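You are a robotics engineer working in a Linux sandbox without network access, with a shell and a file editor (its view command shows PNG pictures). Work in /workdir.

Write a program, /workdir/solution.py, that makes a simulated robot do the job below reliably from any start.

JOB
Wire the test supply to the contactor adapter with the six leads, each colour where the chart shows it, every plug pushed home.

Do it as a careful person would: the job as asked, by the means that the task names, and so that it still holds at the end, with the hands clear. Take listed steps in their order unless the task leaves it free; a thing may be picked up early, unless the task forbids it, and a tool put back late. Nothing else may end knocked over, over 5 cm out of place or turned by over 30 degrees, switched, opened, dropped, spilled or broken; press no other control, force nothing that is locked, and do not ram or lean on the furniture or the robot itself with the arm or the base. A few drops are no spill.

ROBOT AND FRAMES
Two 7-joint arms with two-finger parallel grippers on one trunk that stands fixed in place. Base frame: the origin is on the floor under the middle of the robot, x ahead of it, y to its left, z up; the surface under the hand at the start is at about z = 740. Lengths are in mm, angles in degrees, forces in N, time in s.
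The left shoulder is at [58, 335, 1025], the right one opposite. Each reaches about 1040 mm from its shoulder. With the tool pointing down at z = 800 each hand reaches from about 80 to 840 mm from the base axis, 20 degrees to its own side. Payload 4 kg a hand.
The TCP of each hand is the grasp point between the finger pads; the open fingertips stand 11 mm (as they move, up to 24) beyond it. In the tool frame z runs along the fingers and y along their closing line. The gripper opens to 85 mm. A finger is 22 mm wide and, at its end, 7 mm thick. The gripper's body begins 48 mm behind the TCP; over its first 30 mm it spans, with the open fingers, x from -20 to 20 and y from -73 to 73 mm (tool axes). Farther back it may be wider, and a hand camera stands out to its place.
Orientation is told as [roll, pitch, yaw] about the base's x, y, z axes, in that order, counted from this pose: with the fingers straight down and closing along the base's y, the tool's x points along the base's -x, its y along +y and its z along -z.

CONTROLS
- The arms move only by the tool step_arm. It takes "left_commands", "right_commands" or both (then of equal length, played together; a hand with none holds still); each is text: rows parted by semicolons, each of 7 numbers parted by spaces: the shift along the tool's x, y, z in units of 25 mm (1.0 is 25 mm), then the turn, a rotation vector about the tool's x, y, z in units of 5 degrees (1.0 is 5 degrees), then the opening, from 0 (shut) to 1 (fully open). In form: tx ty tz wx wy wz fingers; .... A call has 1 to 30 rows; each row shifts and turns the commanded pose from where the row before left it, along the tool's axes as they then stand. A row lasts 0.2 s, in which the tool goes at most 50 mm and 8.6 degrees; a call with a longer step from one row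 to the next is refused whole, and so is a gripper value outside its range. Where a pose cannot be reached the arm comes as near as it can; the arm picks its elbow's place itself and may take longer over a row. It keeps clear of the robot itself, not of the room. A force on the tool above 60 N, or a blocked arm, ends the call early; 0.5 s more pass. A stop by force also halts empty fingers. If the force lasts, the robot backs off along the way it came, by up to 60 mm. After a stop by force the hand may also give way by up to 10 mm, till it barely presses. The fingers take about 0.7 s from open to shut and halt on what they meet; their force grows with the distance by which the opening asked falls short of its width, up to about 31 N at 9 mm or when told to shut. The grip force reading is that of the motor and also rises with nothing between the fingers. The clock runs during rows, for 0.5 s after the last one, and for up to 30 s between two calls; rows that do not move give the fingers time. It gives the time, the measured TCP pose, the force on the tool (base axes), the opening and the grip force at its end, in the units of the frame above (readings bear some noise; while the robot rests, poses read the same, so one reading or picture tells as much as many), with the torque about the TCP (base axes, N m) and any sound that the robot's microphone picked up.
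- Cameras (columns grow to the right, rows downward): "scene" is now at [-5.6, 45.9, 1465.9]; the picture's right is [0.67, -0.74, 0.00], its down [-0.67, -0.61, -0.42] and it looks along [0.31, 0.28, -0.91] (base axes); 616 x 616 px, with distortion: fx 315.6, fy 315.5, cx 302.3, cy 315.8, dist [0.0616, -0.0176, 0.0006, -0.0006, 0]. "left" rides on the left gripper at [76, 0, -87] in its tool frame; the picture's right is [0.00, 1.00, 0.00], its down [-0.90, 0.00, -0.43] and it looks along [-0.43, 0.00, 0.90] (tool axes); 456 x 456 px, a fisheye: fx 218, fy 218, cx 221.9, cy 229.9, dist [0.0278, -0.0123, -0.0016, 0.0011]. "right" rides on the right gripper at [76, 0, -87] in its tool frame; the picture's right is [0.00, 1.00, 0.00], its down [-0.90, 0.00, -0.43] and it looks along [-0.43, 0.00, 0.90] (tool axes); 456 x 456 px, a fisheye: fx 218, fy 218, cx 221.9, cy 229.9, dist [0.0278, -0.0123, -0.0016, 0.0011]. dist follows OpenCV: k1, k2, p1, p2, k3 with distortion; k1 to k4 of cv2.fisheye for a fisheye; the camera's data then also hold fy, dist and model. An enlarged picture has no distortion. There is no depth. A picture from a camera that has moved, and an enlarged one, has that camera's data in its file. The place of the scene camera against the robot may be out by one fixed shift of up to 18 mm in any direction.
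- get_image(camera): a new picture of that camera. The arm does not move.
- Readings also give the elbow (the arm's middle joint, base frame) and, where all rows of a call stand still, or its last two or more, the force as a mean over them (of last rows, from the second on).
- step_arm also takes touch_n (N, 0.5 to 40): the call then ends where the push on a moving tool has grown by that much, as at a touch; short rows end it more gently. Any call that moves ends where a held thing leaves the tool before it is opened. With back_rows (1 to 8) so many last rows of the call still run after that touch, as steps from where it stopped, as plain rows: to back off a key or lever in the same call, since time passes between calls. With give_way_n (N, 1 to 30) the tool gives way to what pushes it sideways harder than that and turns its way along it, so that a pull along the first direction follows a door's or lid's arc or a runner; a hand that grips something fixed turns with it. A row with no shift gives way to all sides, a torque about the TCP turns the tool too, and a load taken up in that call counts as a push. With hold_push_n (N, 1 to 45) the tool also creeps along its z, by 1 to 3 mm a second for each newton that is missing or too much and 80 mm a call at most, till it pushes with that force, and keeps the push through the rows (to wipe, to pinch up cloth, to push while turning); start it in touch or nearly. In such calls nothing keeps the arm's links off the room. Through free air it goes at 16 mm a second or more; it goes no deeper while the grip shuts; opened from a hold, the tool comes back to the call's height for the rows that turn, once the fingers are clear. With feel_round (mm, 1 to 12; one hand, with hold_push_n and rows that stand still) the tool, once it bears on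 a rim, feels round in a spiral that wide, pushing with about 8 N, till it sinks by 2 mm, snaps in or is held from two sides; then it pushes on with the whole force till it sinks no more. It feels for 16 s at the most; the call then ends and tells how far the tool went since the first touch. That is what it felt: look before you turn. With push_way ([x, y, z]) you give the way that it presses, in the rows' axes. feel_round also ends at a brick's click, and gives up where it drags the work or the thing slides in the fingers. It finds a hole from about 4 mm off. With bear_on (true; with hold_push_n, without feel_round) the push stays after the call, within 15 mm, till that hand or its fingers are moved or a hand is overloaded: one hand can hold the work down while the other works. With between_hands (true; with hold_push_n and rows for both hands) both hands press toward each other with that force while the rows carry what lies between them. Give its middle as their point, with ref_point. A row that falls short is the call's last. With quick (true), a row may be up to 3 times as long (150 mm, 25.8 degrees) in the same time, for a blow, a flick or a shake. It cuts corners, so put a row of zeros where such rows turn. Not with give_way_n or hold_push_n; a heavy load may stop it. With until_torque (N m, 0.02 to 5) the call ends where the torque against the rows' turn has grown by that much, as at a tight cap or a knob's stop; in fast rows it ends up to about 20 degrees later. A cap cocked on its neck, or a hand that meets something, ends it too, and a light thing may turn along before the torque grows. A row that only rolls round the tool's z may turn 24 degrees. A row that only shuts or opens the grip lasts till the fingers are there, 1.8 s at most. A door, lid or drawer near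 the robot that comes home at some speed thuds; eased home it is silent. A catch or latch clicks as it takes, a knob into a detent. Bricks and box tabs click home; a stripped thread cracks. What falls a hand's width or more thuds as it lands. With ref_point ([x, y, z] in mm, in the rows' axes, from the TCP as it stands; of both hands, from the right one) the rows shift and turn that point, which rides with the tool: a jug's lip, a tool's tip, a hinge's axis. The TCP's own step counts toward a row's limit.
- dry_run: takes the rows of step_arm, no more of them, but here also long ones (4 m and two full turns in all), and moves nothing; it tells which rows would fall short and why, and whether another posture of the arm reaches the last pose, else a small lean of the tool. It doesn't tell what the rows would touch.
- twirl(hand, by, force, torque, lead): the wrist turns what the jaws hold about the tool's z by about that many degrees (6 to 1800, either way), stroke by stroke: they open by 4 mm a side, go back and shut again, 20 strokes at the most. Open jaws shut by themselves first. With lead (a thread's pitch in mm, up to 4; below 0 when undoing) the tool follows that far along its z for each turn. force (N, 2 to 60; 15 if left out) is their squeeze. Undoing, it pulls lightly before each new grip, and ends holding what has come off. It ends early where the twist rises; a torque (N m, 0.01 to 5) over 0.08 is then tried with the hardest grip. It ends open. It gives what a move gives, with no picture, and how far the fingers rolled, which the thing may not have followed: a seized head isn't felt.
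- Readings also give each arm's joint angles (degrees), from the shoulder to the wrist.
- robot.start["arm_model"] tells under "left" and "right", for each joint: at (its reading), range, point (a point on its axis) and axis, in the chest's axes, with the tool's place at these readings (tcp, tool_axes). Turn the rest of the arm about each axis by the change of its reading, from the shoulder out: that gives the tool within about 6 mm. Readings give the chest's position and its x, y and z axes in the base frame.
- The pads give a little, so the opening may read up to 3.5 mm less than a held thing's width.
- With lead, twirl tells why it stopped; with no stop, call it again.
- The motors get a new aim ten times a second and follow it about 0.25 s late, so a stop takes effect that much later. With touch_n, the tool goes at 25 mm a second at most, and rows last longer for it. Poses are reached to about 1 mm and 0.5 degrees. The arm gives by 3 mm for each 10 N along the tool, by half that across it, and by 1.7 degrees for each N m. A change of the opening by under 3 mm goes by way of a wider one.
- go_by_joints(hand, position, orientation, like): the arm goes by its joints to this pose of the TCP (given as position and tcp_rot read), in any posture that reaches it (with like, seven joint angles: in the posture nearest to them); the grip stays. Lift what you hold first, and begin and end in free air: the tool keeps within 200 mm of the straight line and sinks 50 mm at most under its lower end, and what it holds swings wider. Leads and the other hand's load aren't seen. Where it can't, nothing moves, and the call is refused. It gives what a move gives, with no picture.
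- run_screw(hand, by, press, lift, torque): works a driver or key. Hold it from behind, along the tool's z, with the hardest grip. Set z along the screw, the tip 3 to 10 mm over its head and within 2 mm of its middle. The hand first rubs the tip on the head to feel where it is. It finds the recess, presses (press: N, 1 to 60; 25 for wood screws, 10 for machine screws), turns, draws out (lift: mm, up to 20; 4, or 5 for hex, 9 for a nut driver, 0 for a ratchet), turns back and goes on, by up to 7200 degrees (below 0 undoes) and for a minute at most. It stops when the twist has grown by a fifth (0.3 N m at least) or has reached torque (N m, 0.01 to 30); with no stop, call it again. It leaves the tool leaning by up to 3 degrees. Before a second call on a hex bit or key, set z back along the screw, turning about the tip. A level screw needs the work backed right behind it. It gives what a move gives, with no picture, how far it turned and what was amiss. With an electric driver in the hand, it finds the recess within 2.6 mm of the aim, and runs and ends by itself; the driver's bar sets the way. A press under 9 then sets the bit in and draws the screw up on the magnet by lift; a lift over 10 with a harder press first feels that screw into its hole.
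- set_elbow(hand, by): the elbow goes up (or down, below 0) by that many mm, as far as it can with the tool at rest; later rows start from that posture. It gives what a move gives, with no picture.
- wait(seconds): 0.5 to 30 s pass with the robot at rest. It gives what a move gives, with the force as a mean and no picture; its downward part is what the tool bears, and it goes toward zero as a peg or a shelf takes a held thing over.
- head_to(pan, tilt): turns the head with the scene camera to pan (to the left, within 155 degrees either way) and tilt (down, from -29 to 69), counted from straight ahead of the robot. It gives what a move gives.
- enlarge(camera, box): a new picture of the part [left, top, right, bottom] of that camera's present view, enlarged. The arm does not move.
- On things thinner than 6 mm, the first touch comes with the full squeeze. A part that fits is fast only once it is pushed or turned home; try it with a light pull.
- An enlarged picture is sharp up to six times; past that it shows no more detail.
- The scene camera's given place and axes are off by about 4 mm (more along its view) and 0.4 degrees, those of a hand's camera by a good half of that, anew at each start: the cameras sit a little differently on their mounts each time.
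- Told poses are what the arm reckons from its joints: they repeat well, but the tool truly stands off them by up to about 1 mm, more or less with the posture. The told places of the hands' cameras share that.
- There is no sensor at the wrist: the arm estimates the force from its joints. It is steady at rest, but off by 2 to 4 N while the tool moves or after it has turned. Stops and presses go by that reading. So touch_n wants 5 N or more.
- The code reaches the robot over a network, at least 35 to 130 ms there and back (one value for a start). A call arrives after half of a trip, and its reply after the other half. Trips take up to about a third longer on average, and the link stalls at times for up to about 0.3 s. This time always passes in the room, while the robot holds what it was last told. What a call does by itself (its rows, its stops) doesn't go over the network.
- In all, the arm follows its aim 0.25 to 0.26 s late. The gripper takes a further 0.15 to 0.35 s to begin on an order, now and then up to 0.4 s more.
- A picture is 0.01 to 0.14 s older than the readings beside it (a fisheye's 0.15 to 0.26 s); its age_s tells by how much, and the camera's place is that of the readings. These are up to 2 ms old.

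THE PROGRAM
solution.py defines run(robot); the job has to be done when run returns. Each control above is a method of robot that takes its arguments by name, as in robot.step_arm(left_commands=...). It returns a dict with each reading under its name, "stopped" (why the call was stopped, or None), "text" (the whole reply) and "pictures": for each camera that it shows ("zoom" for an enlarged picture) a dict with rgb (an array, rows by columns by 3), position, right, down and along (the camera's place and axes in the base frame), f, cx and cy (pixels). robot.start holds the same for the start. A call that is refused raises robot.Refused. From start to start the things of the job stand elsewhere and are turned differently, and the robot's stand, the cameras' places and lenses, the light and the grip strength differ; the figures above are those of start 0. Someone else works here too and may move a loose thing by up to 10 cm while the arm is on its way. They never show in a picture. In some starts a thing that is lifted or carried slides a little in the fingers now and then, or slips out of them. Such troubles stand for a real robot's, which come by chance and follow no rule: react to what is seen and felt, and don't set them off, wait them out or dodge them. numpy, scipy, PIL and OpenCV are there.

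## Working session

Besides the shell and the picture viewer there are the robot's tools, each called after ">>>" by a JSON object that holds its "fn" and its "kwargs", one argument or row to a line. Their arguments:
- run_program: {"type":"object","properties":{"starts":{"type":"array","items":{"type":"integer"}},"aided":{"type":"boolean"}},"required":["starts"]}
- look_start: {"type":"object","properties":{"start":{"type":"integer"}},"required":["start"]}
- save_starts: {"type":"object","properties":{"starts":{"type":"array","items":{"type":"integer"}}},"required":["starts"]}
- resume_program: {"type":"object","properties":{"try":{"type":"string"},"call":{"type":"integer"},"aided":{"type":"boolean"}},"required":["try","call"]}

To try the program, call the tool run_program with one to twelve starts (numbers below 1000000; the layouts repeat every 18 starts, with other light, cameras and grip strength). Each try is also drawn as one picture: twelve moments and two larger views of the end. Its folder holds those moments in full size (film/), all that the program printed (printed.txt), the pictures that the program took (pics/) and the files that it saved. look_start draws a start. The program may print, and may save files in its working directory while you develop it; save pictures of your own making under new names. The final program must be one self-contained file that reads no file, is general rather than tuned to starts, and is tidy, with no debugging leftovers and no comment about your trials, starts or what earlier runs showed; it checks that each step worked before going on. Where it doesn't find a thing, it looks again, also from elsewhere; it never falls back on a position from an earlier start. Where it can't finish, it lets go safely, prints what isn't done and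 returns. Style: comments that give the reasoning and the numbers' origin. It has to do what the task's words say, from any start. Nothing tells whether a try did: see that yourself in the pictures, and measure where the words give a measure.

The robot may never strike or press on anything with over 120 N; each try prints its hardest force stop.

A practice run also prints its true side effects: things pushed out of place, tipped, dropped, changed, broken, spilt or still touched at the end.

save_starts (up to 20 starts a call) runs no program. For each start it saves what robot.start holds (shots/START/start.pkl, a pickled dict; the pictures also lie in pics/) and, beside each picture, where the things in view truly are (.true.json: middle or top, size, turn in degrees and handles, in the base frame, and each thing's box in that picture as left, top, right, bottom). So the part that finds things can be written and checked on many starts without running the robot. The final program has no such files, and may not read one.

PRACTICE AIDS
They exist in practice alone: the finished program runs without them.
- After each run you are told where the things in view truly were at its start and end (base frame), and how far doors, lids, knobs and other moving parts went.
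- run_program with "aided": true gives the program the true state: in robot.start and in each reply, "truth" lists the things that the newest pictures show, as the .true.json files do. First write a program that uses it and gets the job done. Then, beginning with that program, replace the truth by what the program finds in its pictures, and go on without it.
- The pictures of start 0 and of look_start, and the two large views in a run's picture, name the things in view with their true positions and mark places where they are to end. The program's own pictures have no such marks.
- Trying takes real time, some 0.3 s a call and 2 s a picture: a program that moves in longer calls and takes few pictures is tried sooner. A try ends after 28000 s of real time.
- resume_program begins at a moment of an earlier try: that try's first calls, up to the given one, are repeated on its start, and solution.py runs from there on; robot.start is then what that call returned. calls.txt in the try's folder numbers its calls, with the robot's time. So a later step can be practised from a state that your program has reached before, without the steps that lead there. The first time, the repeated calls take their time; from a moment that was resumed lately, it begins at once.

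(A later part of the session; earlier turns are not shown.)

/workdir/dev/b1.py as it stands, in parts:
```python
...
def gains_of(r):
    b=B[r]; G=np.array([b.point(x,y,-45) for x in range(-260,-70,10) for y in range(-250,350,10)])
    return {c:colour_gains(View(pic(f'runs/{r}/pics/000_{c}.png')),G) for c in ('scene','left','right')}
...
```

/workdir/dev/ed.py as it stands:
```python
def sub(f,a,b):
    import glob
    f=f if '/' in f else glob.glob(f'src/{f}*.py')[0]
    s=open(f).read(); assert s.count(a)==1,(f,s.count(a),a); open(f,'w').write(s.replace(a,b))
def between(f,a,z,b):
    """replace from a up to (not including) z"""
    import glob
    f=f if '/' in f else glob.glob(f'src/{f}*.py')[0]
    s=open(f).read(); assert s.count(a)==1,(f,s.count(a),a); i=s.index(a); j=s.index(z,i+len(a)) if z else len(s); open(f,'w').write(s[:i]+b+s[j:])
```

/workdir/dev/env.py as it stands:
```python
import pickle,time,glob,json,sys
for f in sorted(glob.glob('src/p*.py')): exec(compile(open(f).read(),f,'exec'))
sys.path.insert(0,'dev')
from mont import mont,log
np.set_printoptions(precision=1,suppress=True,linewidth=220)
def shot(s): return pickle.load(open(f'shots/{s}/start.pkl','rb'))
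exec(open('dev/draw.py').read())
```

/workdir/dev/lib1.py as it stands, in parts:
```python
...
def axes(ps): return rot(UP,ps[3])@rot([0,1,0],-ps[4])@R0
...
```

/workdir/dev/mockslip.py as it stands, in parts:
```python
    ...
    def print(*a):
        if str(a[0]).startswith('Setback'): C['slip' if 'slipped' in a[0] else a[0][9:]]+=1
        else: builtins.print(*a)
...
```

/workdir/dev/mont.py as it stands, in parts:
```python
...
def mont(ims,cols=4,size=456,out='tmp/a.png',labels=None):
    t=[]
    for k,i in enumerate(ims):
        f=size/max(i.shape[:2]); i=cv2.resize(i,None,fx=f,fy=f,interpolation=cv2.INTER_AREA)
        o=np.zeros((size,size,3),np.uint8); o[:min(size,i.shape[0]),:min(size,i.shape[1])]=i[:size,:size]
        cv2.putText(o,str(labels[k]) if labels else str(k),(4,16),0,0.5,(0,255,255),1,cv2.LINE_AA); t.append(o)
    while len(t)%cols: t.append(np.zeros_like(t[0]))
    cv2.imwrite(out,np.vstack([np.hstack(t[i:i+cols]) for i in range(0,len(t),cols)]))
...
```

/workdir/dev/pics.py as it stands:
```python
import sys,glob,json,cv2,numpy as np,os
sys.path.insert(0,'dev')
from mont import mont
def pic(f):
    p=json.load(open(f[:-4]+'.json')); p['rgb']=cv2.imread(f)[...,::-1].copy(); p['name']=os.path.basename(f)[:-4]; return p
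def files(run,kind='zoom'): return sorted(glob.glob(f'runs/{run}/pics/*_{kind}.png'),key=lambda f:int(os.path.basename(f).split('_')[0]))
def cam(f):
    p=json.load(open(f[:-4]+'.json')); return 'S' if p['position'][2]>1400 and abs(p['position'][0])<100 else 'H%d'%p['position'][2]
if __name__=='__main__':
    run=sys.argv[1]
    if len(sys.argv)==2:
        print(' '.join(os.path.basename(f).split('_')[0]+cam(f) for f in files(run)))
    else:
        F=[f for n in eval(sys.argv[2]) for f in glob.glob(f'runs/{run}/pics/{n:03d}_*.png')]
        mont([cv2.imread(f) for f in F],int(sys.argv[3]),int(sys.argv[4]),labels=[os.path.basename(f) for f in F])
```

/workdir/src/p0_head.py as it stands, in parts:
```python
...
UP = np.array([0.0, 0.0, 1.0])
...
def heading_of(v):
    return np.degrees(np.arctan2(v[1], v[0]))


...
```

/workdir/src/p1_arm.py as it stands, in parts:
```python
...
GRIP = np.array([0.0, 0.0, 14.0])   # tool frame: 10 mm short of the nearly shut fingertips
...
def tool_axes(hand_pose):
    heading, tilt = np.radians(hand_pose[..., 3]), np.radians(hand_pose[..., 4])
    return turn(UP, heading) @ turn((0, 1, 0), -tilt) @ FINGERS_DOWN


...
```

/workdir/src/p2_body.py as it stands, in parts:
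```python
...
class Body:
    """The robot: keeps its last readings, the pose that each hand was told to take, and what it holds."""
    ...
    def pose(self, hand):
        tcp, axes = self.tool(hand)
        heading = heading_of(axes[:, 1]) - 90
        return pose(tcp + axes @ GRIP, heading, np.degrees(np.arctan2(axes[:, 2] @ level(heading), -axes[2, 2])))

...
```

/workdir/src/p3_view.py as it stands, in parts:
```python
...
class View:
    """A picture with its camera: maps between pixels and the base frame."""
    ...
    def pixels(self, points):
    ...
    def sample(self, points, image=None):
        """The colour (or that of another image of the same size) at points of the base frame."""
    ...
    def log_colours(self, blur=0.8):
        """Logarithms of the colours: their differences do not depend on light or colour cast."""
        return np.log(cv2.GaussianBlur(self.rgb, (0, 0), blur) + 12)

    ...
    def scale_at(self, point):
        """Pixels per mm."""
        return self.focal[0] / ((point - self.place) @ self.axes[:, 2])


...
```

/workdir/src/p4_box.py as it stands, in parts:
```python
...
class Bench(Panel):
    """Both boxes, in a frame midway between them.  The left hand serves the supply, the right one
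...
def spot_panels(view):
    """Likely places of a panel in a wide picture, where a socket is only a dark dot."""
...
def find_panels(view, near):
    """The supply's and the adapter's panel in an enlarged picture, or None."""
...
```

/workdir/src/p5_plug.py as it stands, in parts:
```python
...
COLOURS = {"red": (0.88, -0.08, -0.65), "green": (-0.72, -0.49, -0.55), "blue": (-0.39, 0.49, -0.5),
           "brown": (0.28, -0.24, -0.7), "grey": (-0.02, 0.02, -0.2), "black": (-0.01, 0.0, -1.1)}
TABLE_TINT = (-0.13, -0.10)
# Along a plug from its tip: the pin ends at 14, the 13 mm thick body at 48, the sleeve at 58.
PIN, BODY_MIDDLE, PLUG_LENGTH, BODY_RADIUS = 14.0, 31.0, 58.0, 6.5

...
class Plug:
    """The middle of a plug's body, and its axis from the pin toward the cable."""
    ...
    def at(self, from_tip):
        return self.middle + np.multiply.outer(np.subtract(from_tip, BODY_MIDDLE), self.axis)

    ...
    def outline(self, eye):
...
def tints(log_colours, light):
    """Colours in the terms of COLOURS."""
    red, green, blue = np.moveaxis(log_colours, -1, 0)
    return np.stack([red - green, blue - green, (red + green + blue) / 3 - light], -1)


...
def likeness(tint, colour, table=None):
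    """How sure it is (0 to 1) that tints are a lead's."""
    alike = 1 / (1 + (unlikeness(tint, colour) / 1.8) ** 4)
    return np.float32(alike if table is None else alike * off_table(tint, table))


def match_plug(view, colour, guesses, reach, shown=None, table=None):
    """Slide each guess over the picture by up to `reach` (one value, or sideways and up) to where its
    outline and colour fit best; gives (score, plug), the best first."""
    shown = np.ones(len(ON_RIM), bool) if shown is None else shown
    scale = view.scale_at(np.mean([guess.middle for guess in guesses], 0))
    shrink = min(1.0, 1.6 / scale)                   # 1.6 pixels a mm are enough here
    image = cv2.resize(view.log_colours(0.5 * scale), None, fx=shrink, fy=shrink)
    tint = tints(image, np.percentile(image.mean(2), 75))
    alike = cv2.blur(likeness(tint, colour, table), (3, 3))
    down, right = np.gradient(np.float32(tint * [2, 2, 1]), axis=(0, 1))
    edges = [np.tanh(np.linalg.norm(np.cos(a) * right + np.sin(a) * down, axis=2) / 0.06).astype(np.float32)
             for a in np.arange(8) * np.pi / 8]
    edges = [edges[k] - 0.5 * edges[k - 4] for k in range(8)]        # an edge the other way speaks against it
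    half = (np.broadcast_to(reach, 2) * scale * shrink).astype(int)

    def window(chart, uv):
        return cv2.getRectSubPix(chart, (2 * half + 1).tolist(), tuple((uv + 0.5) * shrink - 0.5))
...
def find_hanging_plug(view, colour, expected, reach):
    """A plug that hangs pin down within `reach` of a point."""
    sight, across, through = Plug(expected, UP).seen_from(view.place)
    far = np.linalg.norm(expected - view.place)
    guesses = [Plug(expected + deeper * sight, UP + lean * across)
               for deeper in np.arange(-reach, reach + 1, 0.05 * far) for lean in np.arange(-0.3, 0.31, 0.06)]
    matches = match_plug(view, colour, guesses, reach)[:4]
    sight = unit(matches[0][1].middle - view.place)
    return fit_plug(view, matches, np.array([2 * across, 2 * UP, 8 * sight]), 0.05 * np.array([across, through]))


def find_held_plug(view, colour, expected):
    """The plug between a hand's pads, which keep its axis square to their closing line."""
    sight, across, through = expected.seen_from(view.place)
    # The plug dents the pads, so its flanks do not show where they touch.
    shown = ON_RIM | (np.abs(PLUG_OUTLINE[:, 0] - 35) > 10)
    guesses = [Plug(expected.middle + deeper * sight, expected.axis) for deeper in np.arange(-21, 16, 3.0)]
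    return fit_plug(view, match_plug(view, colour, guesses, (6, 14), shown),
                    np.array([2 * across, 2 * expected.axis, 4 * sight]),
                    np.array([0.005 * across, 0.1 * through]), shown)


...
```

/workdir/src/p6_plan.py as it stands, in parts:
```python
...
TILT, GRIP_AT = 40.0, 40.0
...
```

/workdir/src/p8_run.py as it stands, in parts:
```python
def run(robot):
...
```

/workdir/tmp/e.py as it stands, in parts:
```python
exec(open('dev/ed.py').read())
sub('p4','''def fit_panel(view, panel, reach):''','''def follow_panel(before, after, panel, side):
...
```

```bash
cd /workdir; for d in runs/*/; do if [ -f $d/log.pkl ] && [ -f $d/trace.txt ]; then n=$(grep -c "find_hanging_plug" $d/trace.txt); [ $n -gt 15 ] && echo -n "$(basename $d):$n "; fi; done; echo; cat >> dev/b1.py <<'E'
def logged(run,what):
    """(picture, colour, middle, axis, merit, expected, line) from a Spy run"""
    n,s=run.split('_start'); L=log(int(n),s); out=[]; p=None
    for l in open(f'runs/{run}/trace.txt'):
        m=re.search(r' pic(\d+)$',l.rstrip())
        if m: p=L[int(m[1])]; call=l
        m=re.match(r'\s+'+what+r' (\w+) \[(.*?)\] ax \[(.*?)\] merit (\S+) vs expected \[(.*?)\]',l)
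        if m:
            mid,ax,vs=(np.array(m[k].split(),float) for k in (2,3,5)); out.append((p,m[1],mid,ax,float(m[4]),mid-vs,call))
    return out
def spy_gains(run):
    if run not in B:
        n,s=run.split('_start'); B[run]=Bench(find_panels(View(log(int(n),s)[0]),spot_panels(View(pic(f'runs/{run}/pics/000_scene.png')))[0].middle))
        pickle.dump({k:[(p.middle,p.heading) for p in b.panels.values()] for k,b in B.items()},open('tmp/benches.pkl','wb'))
    return gains_of(run)
SPY=[os.path.basename(d) for d in sorted(glob.glob('runs/02[3-6]_*')+glob.glob('runs/036_*')) if os.path.exists(d+'/trace.txt') and open(d+'/trace.txt').read().count('find_hanging_plug')>15]
E
cat > dev/b4.py <<'E'
exec(open('dev/b1.py').read())
T={}
for r in SPY:
    g=spy_gains(r)
    for what in ('find_hanging_plug','find_held_plug'):
        for p,c,mid,ax,merit,e,_ in logged(r,what):
            if merit<0.45: continue
            v=View(p,g[p['cam']]); L=v.log_colours(2); pl=Plug(mid,ax)
            T.setdefault((what,c),[]).append(tints(v.sample(pl.at(np.array([18,33,44,53])),L),np.percentile(L.mean(2),75)))
for k in sorted(T):
    t=np.array(T[k]); print(k[0][5:9],k[1],len(t),COLOURS[k[1]],'\n   ',*t.mean(0),'sd',t.std(0).mean(0))
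E
python3 dev/b4.py
```

```text
020_start2:16 022_start2:37 023_start12:36 025_start14:36 025_start3:30 026_start19:35 026_start22:37 026_start34:229 026_start35:31 036_start1008:26 036_start34:34 036_start4003:32 036_start5015:73 036_start6007:36 036_start7011:43 
hang black 84 (-0.01, 0.0, -1.1) 
    [-0.11 -0.08 -1.37] [-0.05 -0.04 -1.44] [-0.01 -0.02 -1.43] [-0.03 -0.02 -1.41] sd [0.03 0.02 0.21]
hang blue 96 (-0.39, 0.49, -0.5) 
    [-0.44  0.45 -0.85] [-0.41  0.47 -0.94] [-0.38  0.49 -0.96] [-0.4   0.46 -0.99] sd [0.08 0.06 0.2 ]
hang brown 73 (0.28, -0.24, -0.7) 
    [ 0.23 -0.28 -1.01] [ 0.27 -0.26 -1.08] [ 0.3  -0.26 -1.1 ] [ 0.27 -0.29 -1.07] sd [0.06 0.04 0.16]
hang green 260 (-0.72, -0.49, -0.55) 
    [-0.71 -0.51 -0.96] [-0.71 -0.51 -1.  ] [-0.66 -0.49 -1.01] [-0.82 -0.58 -1.23] sd [0.08 0.04 0.15]
hang grey 80 (-0.02, 0.02, -0.2) 
    [-0.09 -0.02 -0.57] [-0.07 -0.   -0.59] [-0.05  0.01 -0.57] [-0.06 -0.01 -0.6 ] sd [0.02 0.02 0.12]
hang red 62 (0.88, -0.08, -0.65) 
    [ 0.88 -0.13 -0.94] [ 0.95 -0.1  -0.99] [ 1.   -0.07 -0.97] [ 1.03 -0.11 -1.06] sd [0.12 0.03 0.15]
held black 74 (-0.01, 0.0, -1.1) 
    [-0.04 -0.04 -1.29] [-0.04 -0.05 -1.53] [-0.02 -0.02 -1.94] [-0.01 -0.02 -1.71] sd [0.04 0.03 0.27]
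held blue 73 (-0.39, 0.49, -0.5) 
    [-0.43  0.46 -0.76] [-0.39  0.44 -1.03] [-0.42  0.47 -1.36] [-0.43  0.46 -1.14] sd [0.09 0.06 0.22]
held brown 81 (0.28, -0.24, -0.7) 
    [ 0.26 -0.25 -0.99] [ 0.24 -0.23 -1.22] [ 0.28 -0.26 -1.61] [ 0.28 -0.3  -1.4 ] sd [0.07 0.05 0.2 ]
held green 116 (-0.72, -0.49, -0.55) 
    [-0.75 -0.52 -0.87] [-0.71 -0.51 -1.13] [-0.73 -0.51 -1.39] [-0.78 -0.54 -1.27] sd [0.12 0.06 0.22]
held grey 57 (-0.02, 0.02, -0.2) 
    [-0.06  0.   -0.5 ] [-0.07 -0.01 -0.79] [-0.07 -0.   -1.09] [-0.05  0.   -0.78] sd [0.02 0.02 0.18]
held red 78 (0.88, -0.08, -0.65) 
    [ 0.94 -0.11 -0.87] [ 0.88 -0.1  -1.11] [ 0.98 -0.08 -1.48] [ 1.  -0.1 -1.3] sd [0.15 0.03 0.2 ]
```

```bash
cd /workdir; python3 - <<'E'
exec(open('dev/ed.py').read())
sub('p5','''TABLE_TINT = (-0.13, -0.10)
''','''TABLE_TINT = (-0.13, -0.10)
SHADE = np.array([-0.045, -0.03, -0.4])      # an upright plug's flank is darker, and lit by the green table
''')
sub('p5','def match_plug(view, colour, guesses, reach, shown=None, table=None):','def match_plug(view, colour, guesses, reach, shown=None, table=None, shade=0.0):')
sub('p5','cv2.blur(likeness(tint, colour, table), (3, 3))','cv2.blur(likeness(tint - shade, colour, table), (3, 3))')
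sub('p5','match_plug(view, colour, guesses, reach)[:4]','match_plug(view, colour, guesses, reach, shade=SHADE)[:4]')
sub('p5','match_plug(view, colour, guesses, (6, 14), shown),','match_plug(view, colour, guesses, (6, 14), shown, shade=SHADE),')
E
cat > dev/b5.py <<'E'
exec(open('dev/b1.py').read())
what=sys.argv[1]; R={}
for r in SPY:
    g=spy_gains(r)
    for p,c,mid,ax,merit,e,call in logged(r,what)[:45]:
        if c not in('grey','black') and merit>0.5 and np.random.rand()<0.75: continue
        v=View(p,g[p['cam']])
        if 'hang' in what:
            reach=25 if 228/v.scale_at(e)<64 else 40 if 228/v.scale_at(e)<100 else 85
            pl,m=find_hanging_plug(v,c,e,reach)
        else: pl,m=find_held_plug(v,c,Plug(e,ax))
        R.setdefault((r,p['cam']),[]).append((c,merit,m,pl.middle-mid,call.split()[0]))
M={}
for k,v in R.items():
    off=np.median([x[3] for x in v],0)
    for c,a,b,d,n in v:
        M.setdefault(c,[]).append((a,b))
        if np.linalg.norm(d-off)>3 or min(a,b)<0.42: print(k,n,c,a,round(b,2),(d-off).round(1))
for c in M: print(c,len(M[c]),np.percentile(M[c],[5,50],axis=0).T.ravel())
E
(python3 dev/b5.py find_hanging_plug > tmp/h1.txt 2>&1 &  python3 dev/b5.py find_held_plug > tmp/h2.txt 2>&1; wait); cat tmp/h1.txt tmp/h2.txt
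```

```text
('026_start19', 'left') #106 grey 0.25 0.5 [-8.5 86.6 -2.1]
('026_start34', 'right') #37 black 0.35 0.74 [-33.2 -59.1 -10. ]
('026_start34', 'right') #38 black 0.44 0.68 [-59.6 -74.3   1.1]
('036_start5015', 'left') #399 blue 0.11 0.17 [ 58.7  40.9 -89.6]
('036_start5015', 'left') #400 blue 0.36 0.35 [-9.7  5.9 -0. ]
('036_start5015', 'left') #404 blue 0.15 0.11 [ -5.  -79.2  89.6]
('036_start5015', 'left') #405 blue 0.31 0.35 [-4.9  1.3 -4.5]
('036_start6007', 'right') #254 green 0.38 0.38 [ 0.5  0.3 -0.2]
('036_start6007', 'right') #256 green 0.12 0.13 [ -4.4  -5.4 -10.5]
('036_start7011', 'right') #97 grey 0.28 0.6 [15.4  6.7 -0. ]
('036_start7011', 'right') #98 grey 0.3 0.58 [  7.7  24.6 -41.7]
('036_start7011', 'right') #102 grey 0.26 0.62 [ 3.2 12.5  4.2]
('036_start7011', 'right') #103 grey 0.33 0.61 [8.8 9.8 1.8]
('036_start7011', 'right') #107 grey 0.24 0.56 [ 3.2 12.6  3.9]
('036_start7011', 'right') #108 grey 0.31 0.6 [ 6.2 11.1  2.8]
('036_start7011', 'right') #112 grey 0.26 0.62 [16.3  6.1 -0.1]
('036_start7011', 'right') #113 grey 0.38 0.61 [-58.5  91.8 -37.5]
black 86 [0.51 0.61 0.63 0.71]
grey 90 [0.29 0.54 0.57 0.63]
green 25 [0.39 0.67 0.41 0.71]
blue 20 [0.15 0.66 0.17 0.7 ]
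brown 15 [0.62 0.69 0.66 0.74]
red 17 [0.65 0.74 0.68 0.76]
('023_start12', 'right') #42 black 0.55 0.67 [ 3.8  0.  -0. ]
('023_start12', 'right') #94 grey 0.5 0.61 [ 3.8 -0.   0. ]
('023_start12', 'right') #226 red 0.57 0.66 [ 3.8  0.  -0. ]
('025_start14', 'left') #379 red 0.53 0.64 [-3.4 -0.4  1.4]
('025_start3', 'right') #103 grey 0.37 0.44 [0.  0.2 0. ]
('025_start3', 'right') #105 grey 0.43 0.49 [ 4.9 -0.2 -2.5]
('026_start19', 'left') #62 black 0.25 0.53 [ 3.4 21.8 -5. ]
('026_start19', 'right') #119 grey 0.36 0.47 [ 0.2 -1.1 -0.9]
('026_start34', 'right') #138 grey 0.4 0.48 [-0.1  0.  -0.1]
('026_start34', 'right') #140 grey 0.4 0.48 [-3.1  0.4  1.4]
('026_start34', 'right') #142 grey 0.4 0.49 [-0.  0. -0.]
('026_start34', 'right') #144 grey 0.41 0.49 [-0.1  0.  -0. ]
('026_start35', 'left') #57 black 0.24 0.53 [-3.1 27.5 -6.9]
('036_start1008', 'left') #27 black 0.43 0.52 [ 1.4  4.2 -0. ]
('036_start1008', 'left') #100 brown 0.47 0.53 [1.4 4.2 0. ]
('036_start1008', 'left') #169 grey 0.44 0.48 [1.5 4.1 0. ]
('036_start34', 'left') #412 red 0.5 0.55 [ 2.8  0.5 -1.1]
('036_start34', 'right') #118 grey 0.4 0.46 [-0.3  0.  -0. ]
('036_start4003', 'left') #105 grey 0.41 0.45 [ 0.1  0.  -0. ]
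('036_start4003', 'right') #109 grey 0.41 0.49 [0. 0. 0.]
('036_start5015', 'left') #478 blue 0.41 0.61 [-4.5  1.7  2. ]
('036_start5015', 'right') #126 grey 0.41 0.47 [-0.1 -0.5  0. ]
('036_start5015', 'right') #322 green 0.43 0.46 [3.8 2.9 2.5]
('036_start6007', 'right') #113 grey 0.39 0.46 [ 0.5 -0.2  0. ]
('036_start7011', 'right') #132 grey 0.19 0.29 [ 0.7 -0.8 -2.1]
('036_start7011', 'right') #134 grey 0.38 0.5 [ 0.  -0.1 -0. ]
black 79 [0.43 0.53 0.55 0.65]
grey 82 [0.39 0.48 0.46 0.54]
brown 32 [0.46 0.55 0.53 0.62]
green 23 [0.54 0.59 0.62 0.67]
blue 17 [0.45 0.58 0.54 0.67]
red 21 [0.5  0.59 0.54 0.66]
```

```bash
cd /workdir; cat dev/draw.py; cat > dev/b6.py <<'E'
exec(open('dev/b1.py').read())
r='037_start6'; g=gains_of(r)
class R: start=shot(6)
b=Body(R); print(b.mount_errors)
ims=[]
for n,c,h in ((52,'black','left'),(128,'grey','left'),(201,'brown','left'),(169+22,'brown','left'),(272,'red','left'),(281,'red','left'),(295,'red','left'),(261,'red','right')):
    v=View(pic(f'runs/{r}/pics/{n:03d}_zoom.png'),g[h])
    place,spin=b.mounts[h]; axes=v.axes@spin.T; tcp=v.place-axes@place
    v.place+=axes@b.mount_errors[h]
    e=Plug(tcp+axes@GRIP+(BODY_MIDDLE-GRIP_AT)*UP,UP)
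    p,m=find_held_plug(v,c,e)
    A=tool_axes(pose((0,0,0),0,TILT)); q=Plug((p.middle-tcp)@axes,p.axis@axes)
    print(n,heading_of(axes[:,1])-90,np.degrees(np.arccos(-axes[2,2])),round(m,2),A@(q.at(GRIP_AT)-GRIP),np.degrees(np.arcsin((A@q.axis)[0])).round(1))
    im=cv2.resize(v.rgb[...,::-1].clip(0,255).astype(np.uint8),None,fx=2,fy=2)
    for u in v.pixels(p.outline(v.place)[0]): cv2.circle(im,tuple(np.round(u*2+.5).astype(int)),2,(0,255,255),-1)
    ims.append(im)
mont(ims[4:],2,800)
E
python3 dev/b6.py
```

```text
def draw(view,plugs=(),pts=(),gamma=.75,up=1):
    im=(255*(view.rgb/255)**gamma).astype(np.uint8)[...,::-1].copy()
    if up!=1: im=cv2.resize(im,None,fx=up,fy=up,interpolation=cv2.INTER_CUBIC)
    P=[p.outline(view.place)[0] for p in plugs]+[p.at([0.]) for p in plugs]+[np.reshape(p,(-1,3)) for p in pts]
    for q in P:
        for u in view.pixels(q): cv2.circle(im,tuple(np.round(((u+.5)*up-.5)*16).astype(int)),18,(0,255,255),-1,cv2.LINE_AA,4)
    return im
def toolof(p,h=None):
    h=h or p['cam']; st=p['state']
    return np.array(st[h+'_position']),Rotation.from_euler('xyz',st[h+'_tcp_rot'],degrees=True).as_matrix()@FINGERS_DOWN
def hview(p,start):
    v=View(p); h=p['cam']
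    if h in HANDS: st=shot(start); v.place+=toolof(p)[1]@mount_error(View(st['pictures'][h]),*toolof({'state':st},h))
    return v
def crop(v,pl,r=40,size=520):
    u=v.pixels(pl.middle); k=size/(2*r*v.scale_at(pl.middle)); im=draw(v,[pl],up=k); return cv2.getRectSubPix(im,(size//2,size),tuple(u*k))
{'left': array([-0.13,  2.18, -1.05]), 'right': array([-0.97,  0.32, -0.24])}
52 -24.995351978315284 39.85139039669471 0.64 [-0.65  1.91  0.35] 0.7
128 -75.04983260339228 40.06891307069597 0.57 [-2.02  0.4  -0.36] 0.1
201 -25.1084335151416 39.975213966216394 0.67 [2.54 1.94 2.01] -0.0
191 -74.99040178562 40.256097855468965 0.68 [-2.19  0.23 -0.44] -1.3
272 -74.97339769766154 40.0485194892632 0.7 [ 1.41  0.29 -0.42] 17.0
281 -74.78297035724506 40.05683839229974 0.69 [1.18 0.35 0.24] 16.7
295 -74.79884555047236 39.70508243294494 0.69 [0.17 0.25 0.21] 16.8
261 -25.012364487898125 40.324590080422546 0.66 [-0.53  0.37 -1.14] -1.3
```

View /workdir/tmp/a.png

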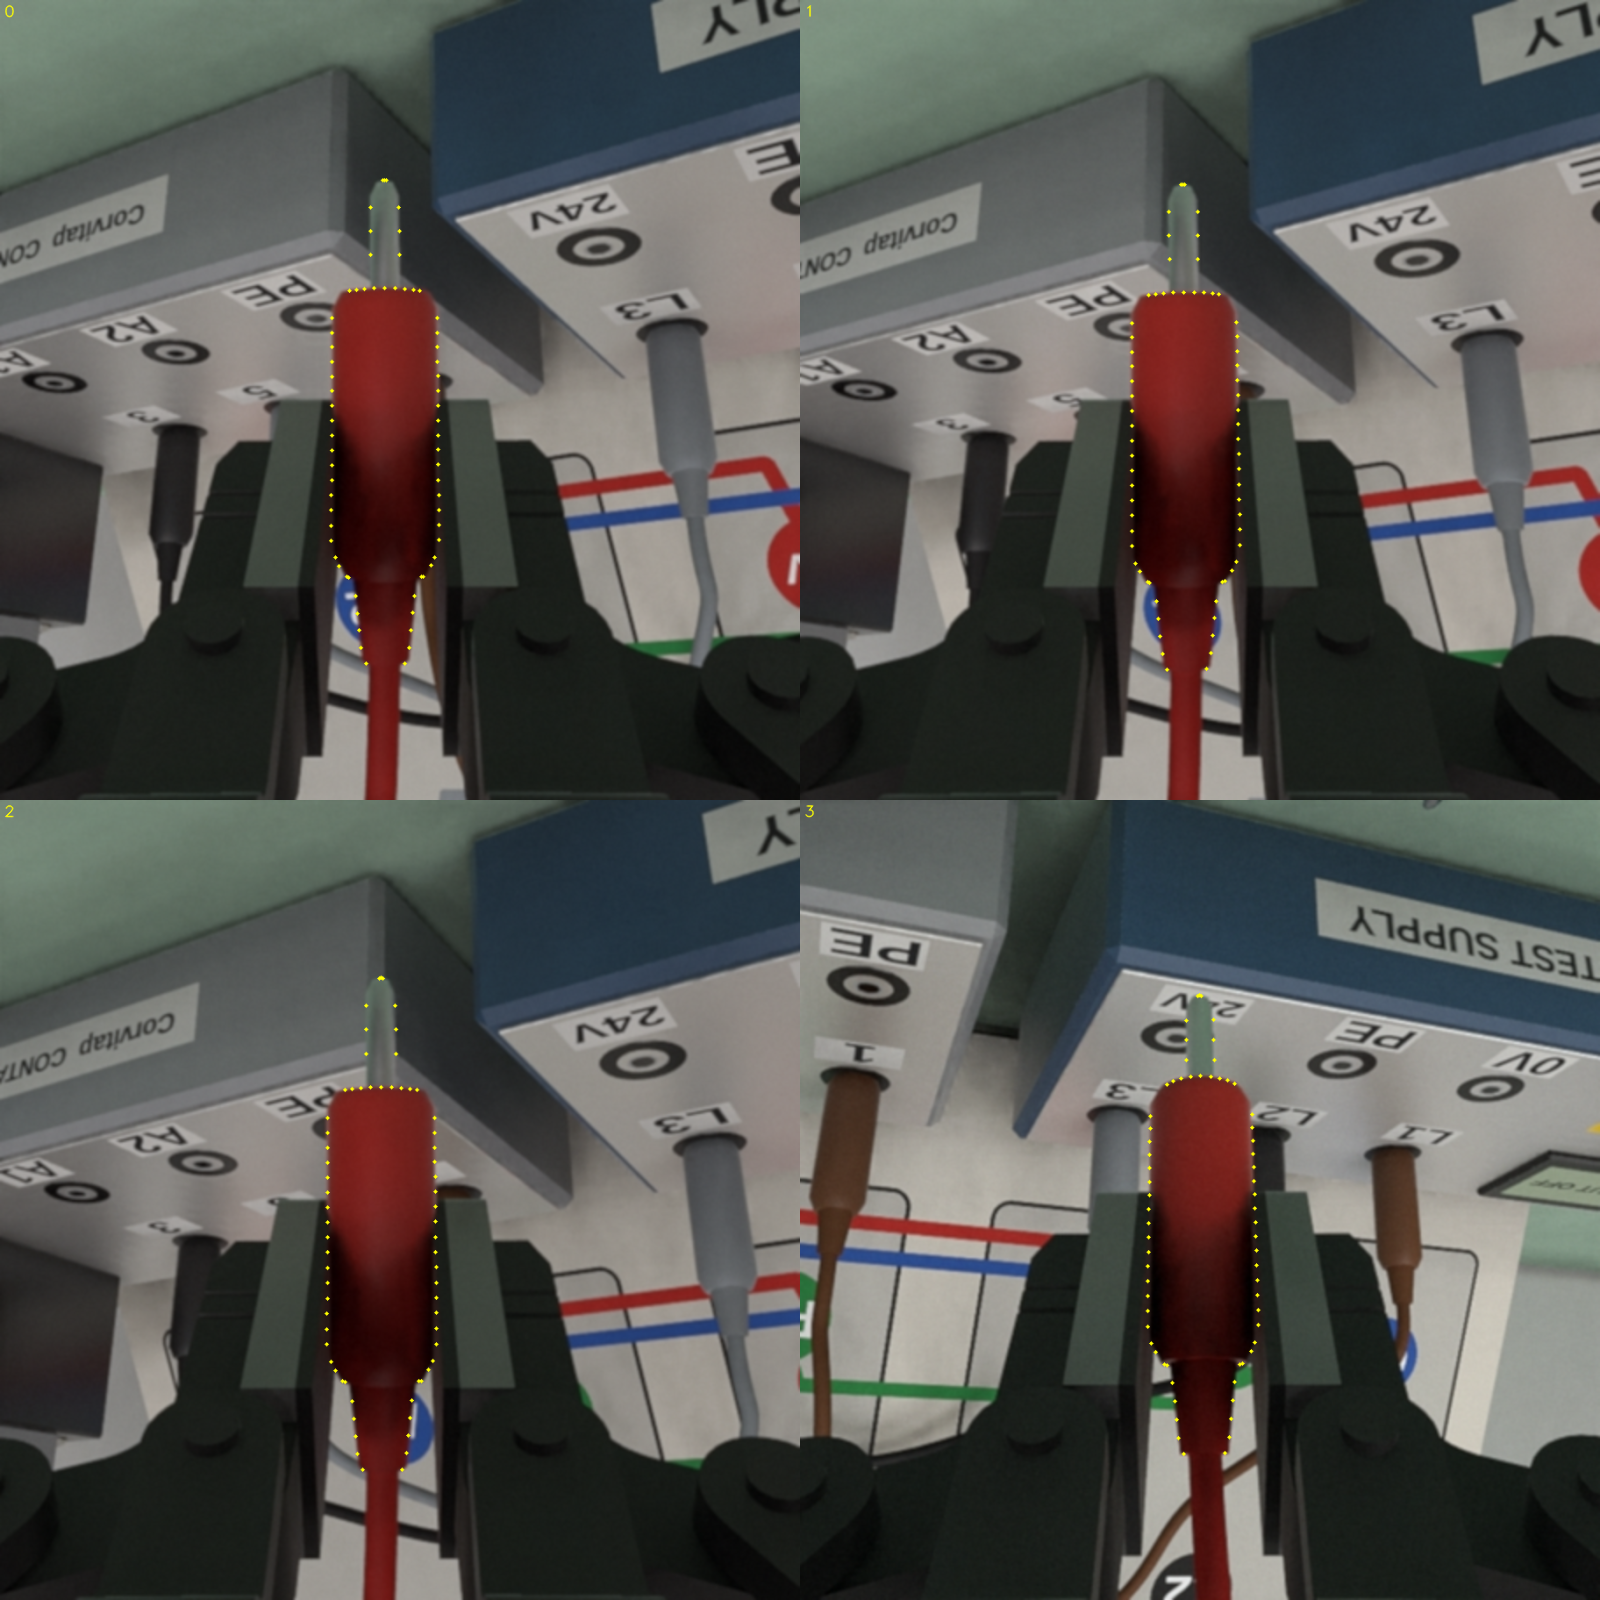

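```bash
cd /workdir; python3 dev/pics.py 037_start0 | cut -c560-900; python3 dev/pics.py 037_start9 | rev | cut -c1-3000 | rev | tr ' ' '\n' | grep H | tr '\n' ' '; python3 dev/pics.py 037_start9 | cut -c900-1400
```

```text
6H943 330S 331S 332S 333S 334S 335S 337H1028 339H943 342S 343S 344S 346S 347S 348S 350H1028 352H944 355S 356S 357S 358S 359S 360S 363H1028 365H943 368S 369S 370S 371S 372S 373S 375H1028 377H943 381S 382S 383S 384S 385S 386S 388H1028 390H943 393S 394S 395S 397S 398S 399S 401H1029 403H944 406S 407S 408S 409S 410S 411S 413H1029 416H944 419S 4
61S 463H982 467S 468S 470H982 473S 474S 476H982 479S 480S 482H983 486S 487S 489H982 492S 493S 495H982 498S 499S 501H983 504S 505S 508H982 511S 512S 514H982 517S 518S 520H982 523S 524S 526H983 530S 531S 533H982 536S 537S 539H982 542S 543S 545H982 548S 549S 551H982 555S 556S 558H982 561S 562S 564H982 567S 568S 570H982 573S 574S 577H1043 581H1041 651S 658H890 668S 669S 670S 672S 673S 674S 675S 676S 677S 678S 679S 682S 683S 684S 685S 686S 687S 688S 689S 690S 691S 692S 693S 694S 695S 696S 697S 698S 69bash: rev: command not found
bash: rev: command not found
Exception ignored on flushing sys.stdout:
BrokenPipeError: [Errno 32] Broken pipe
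```

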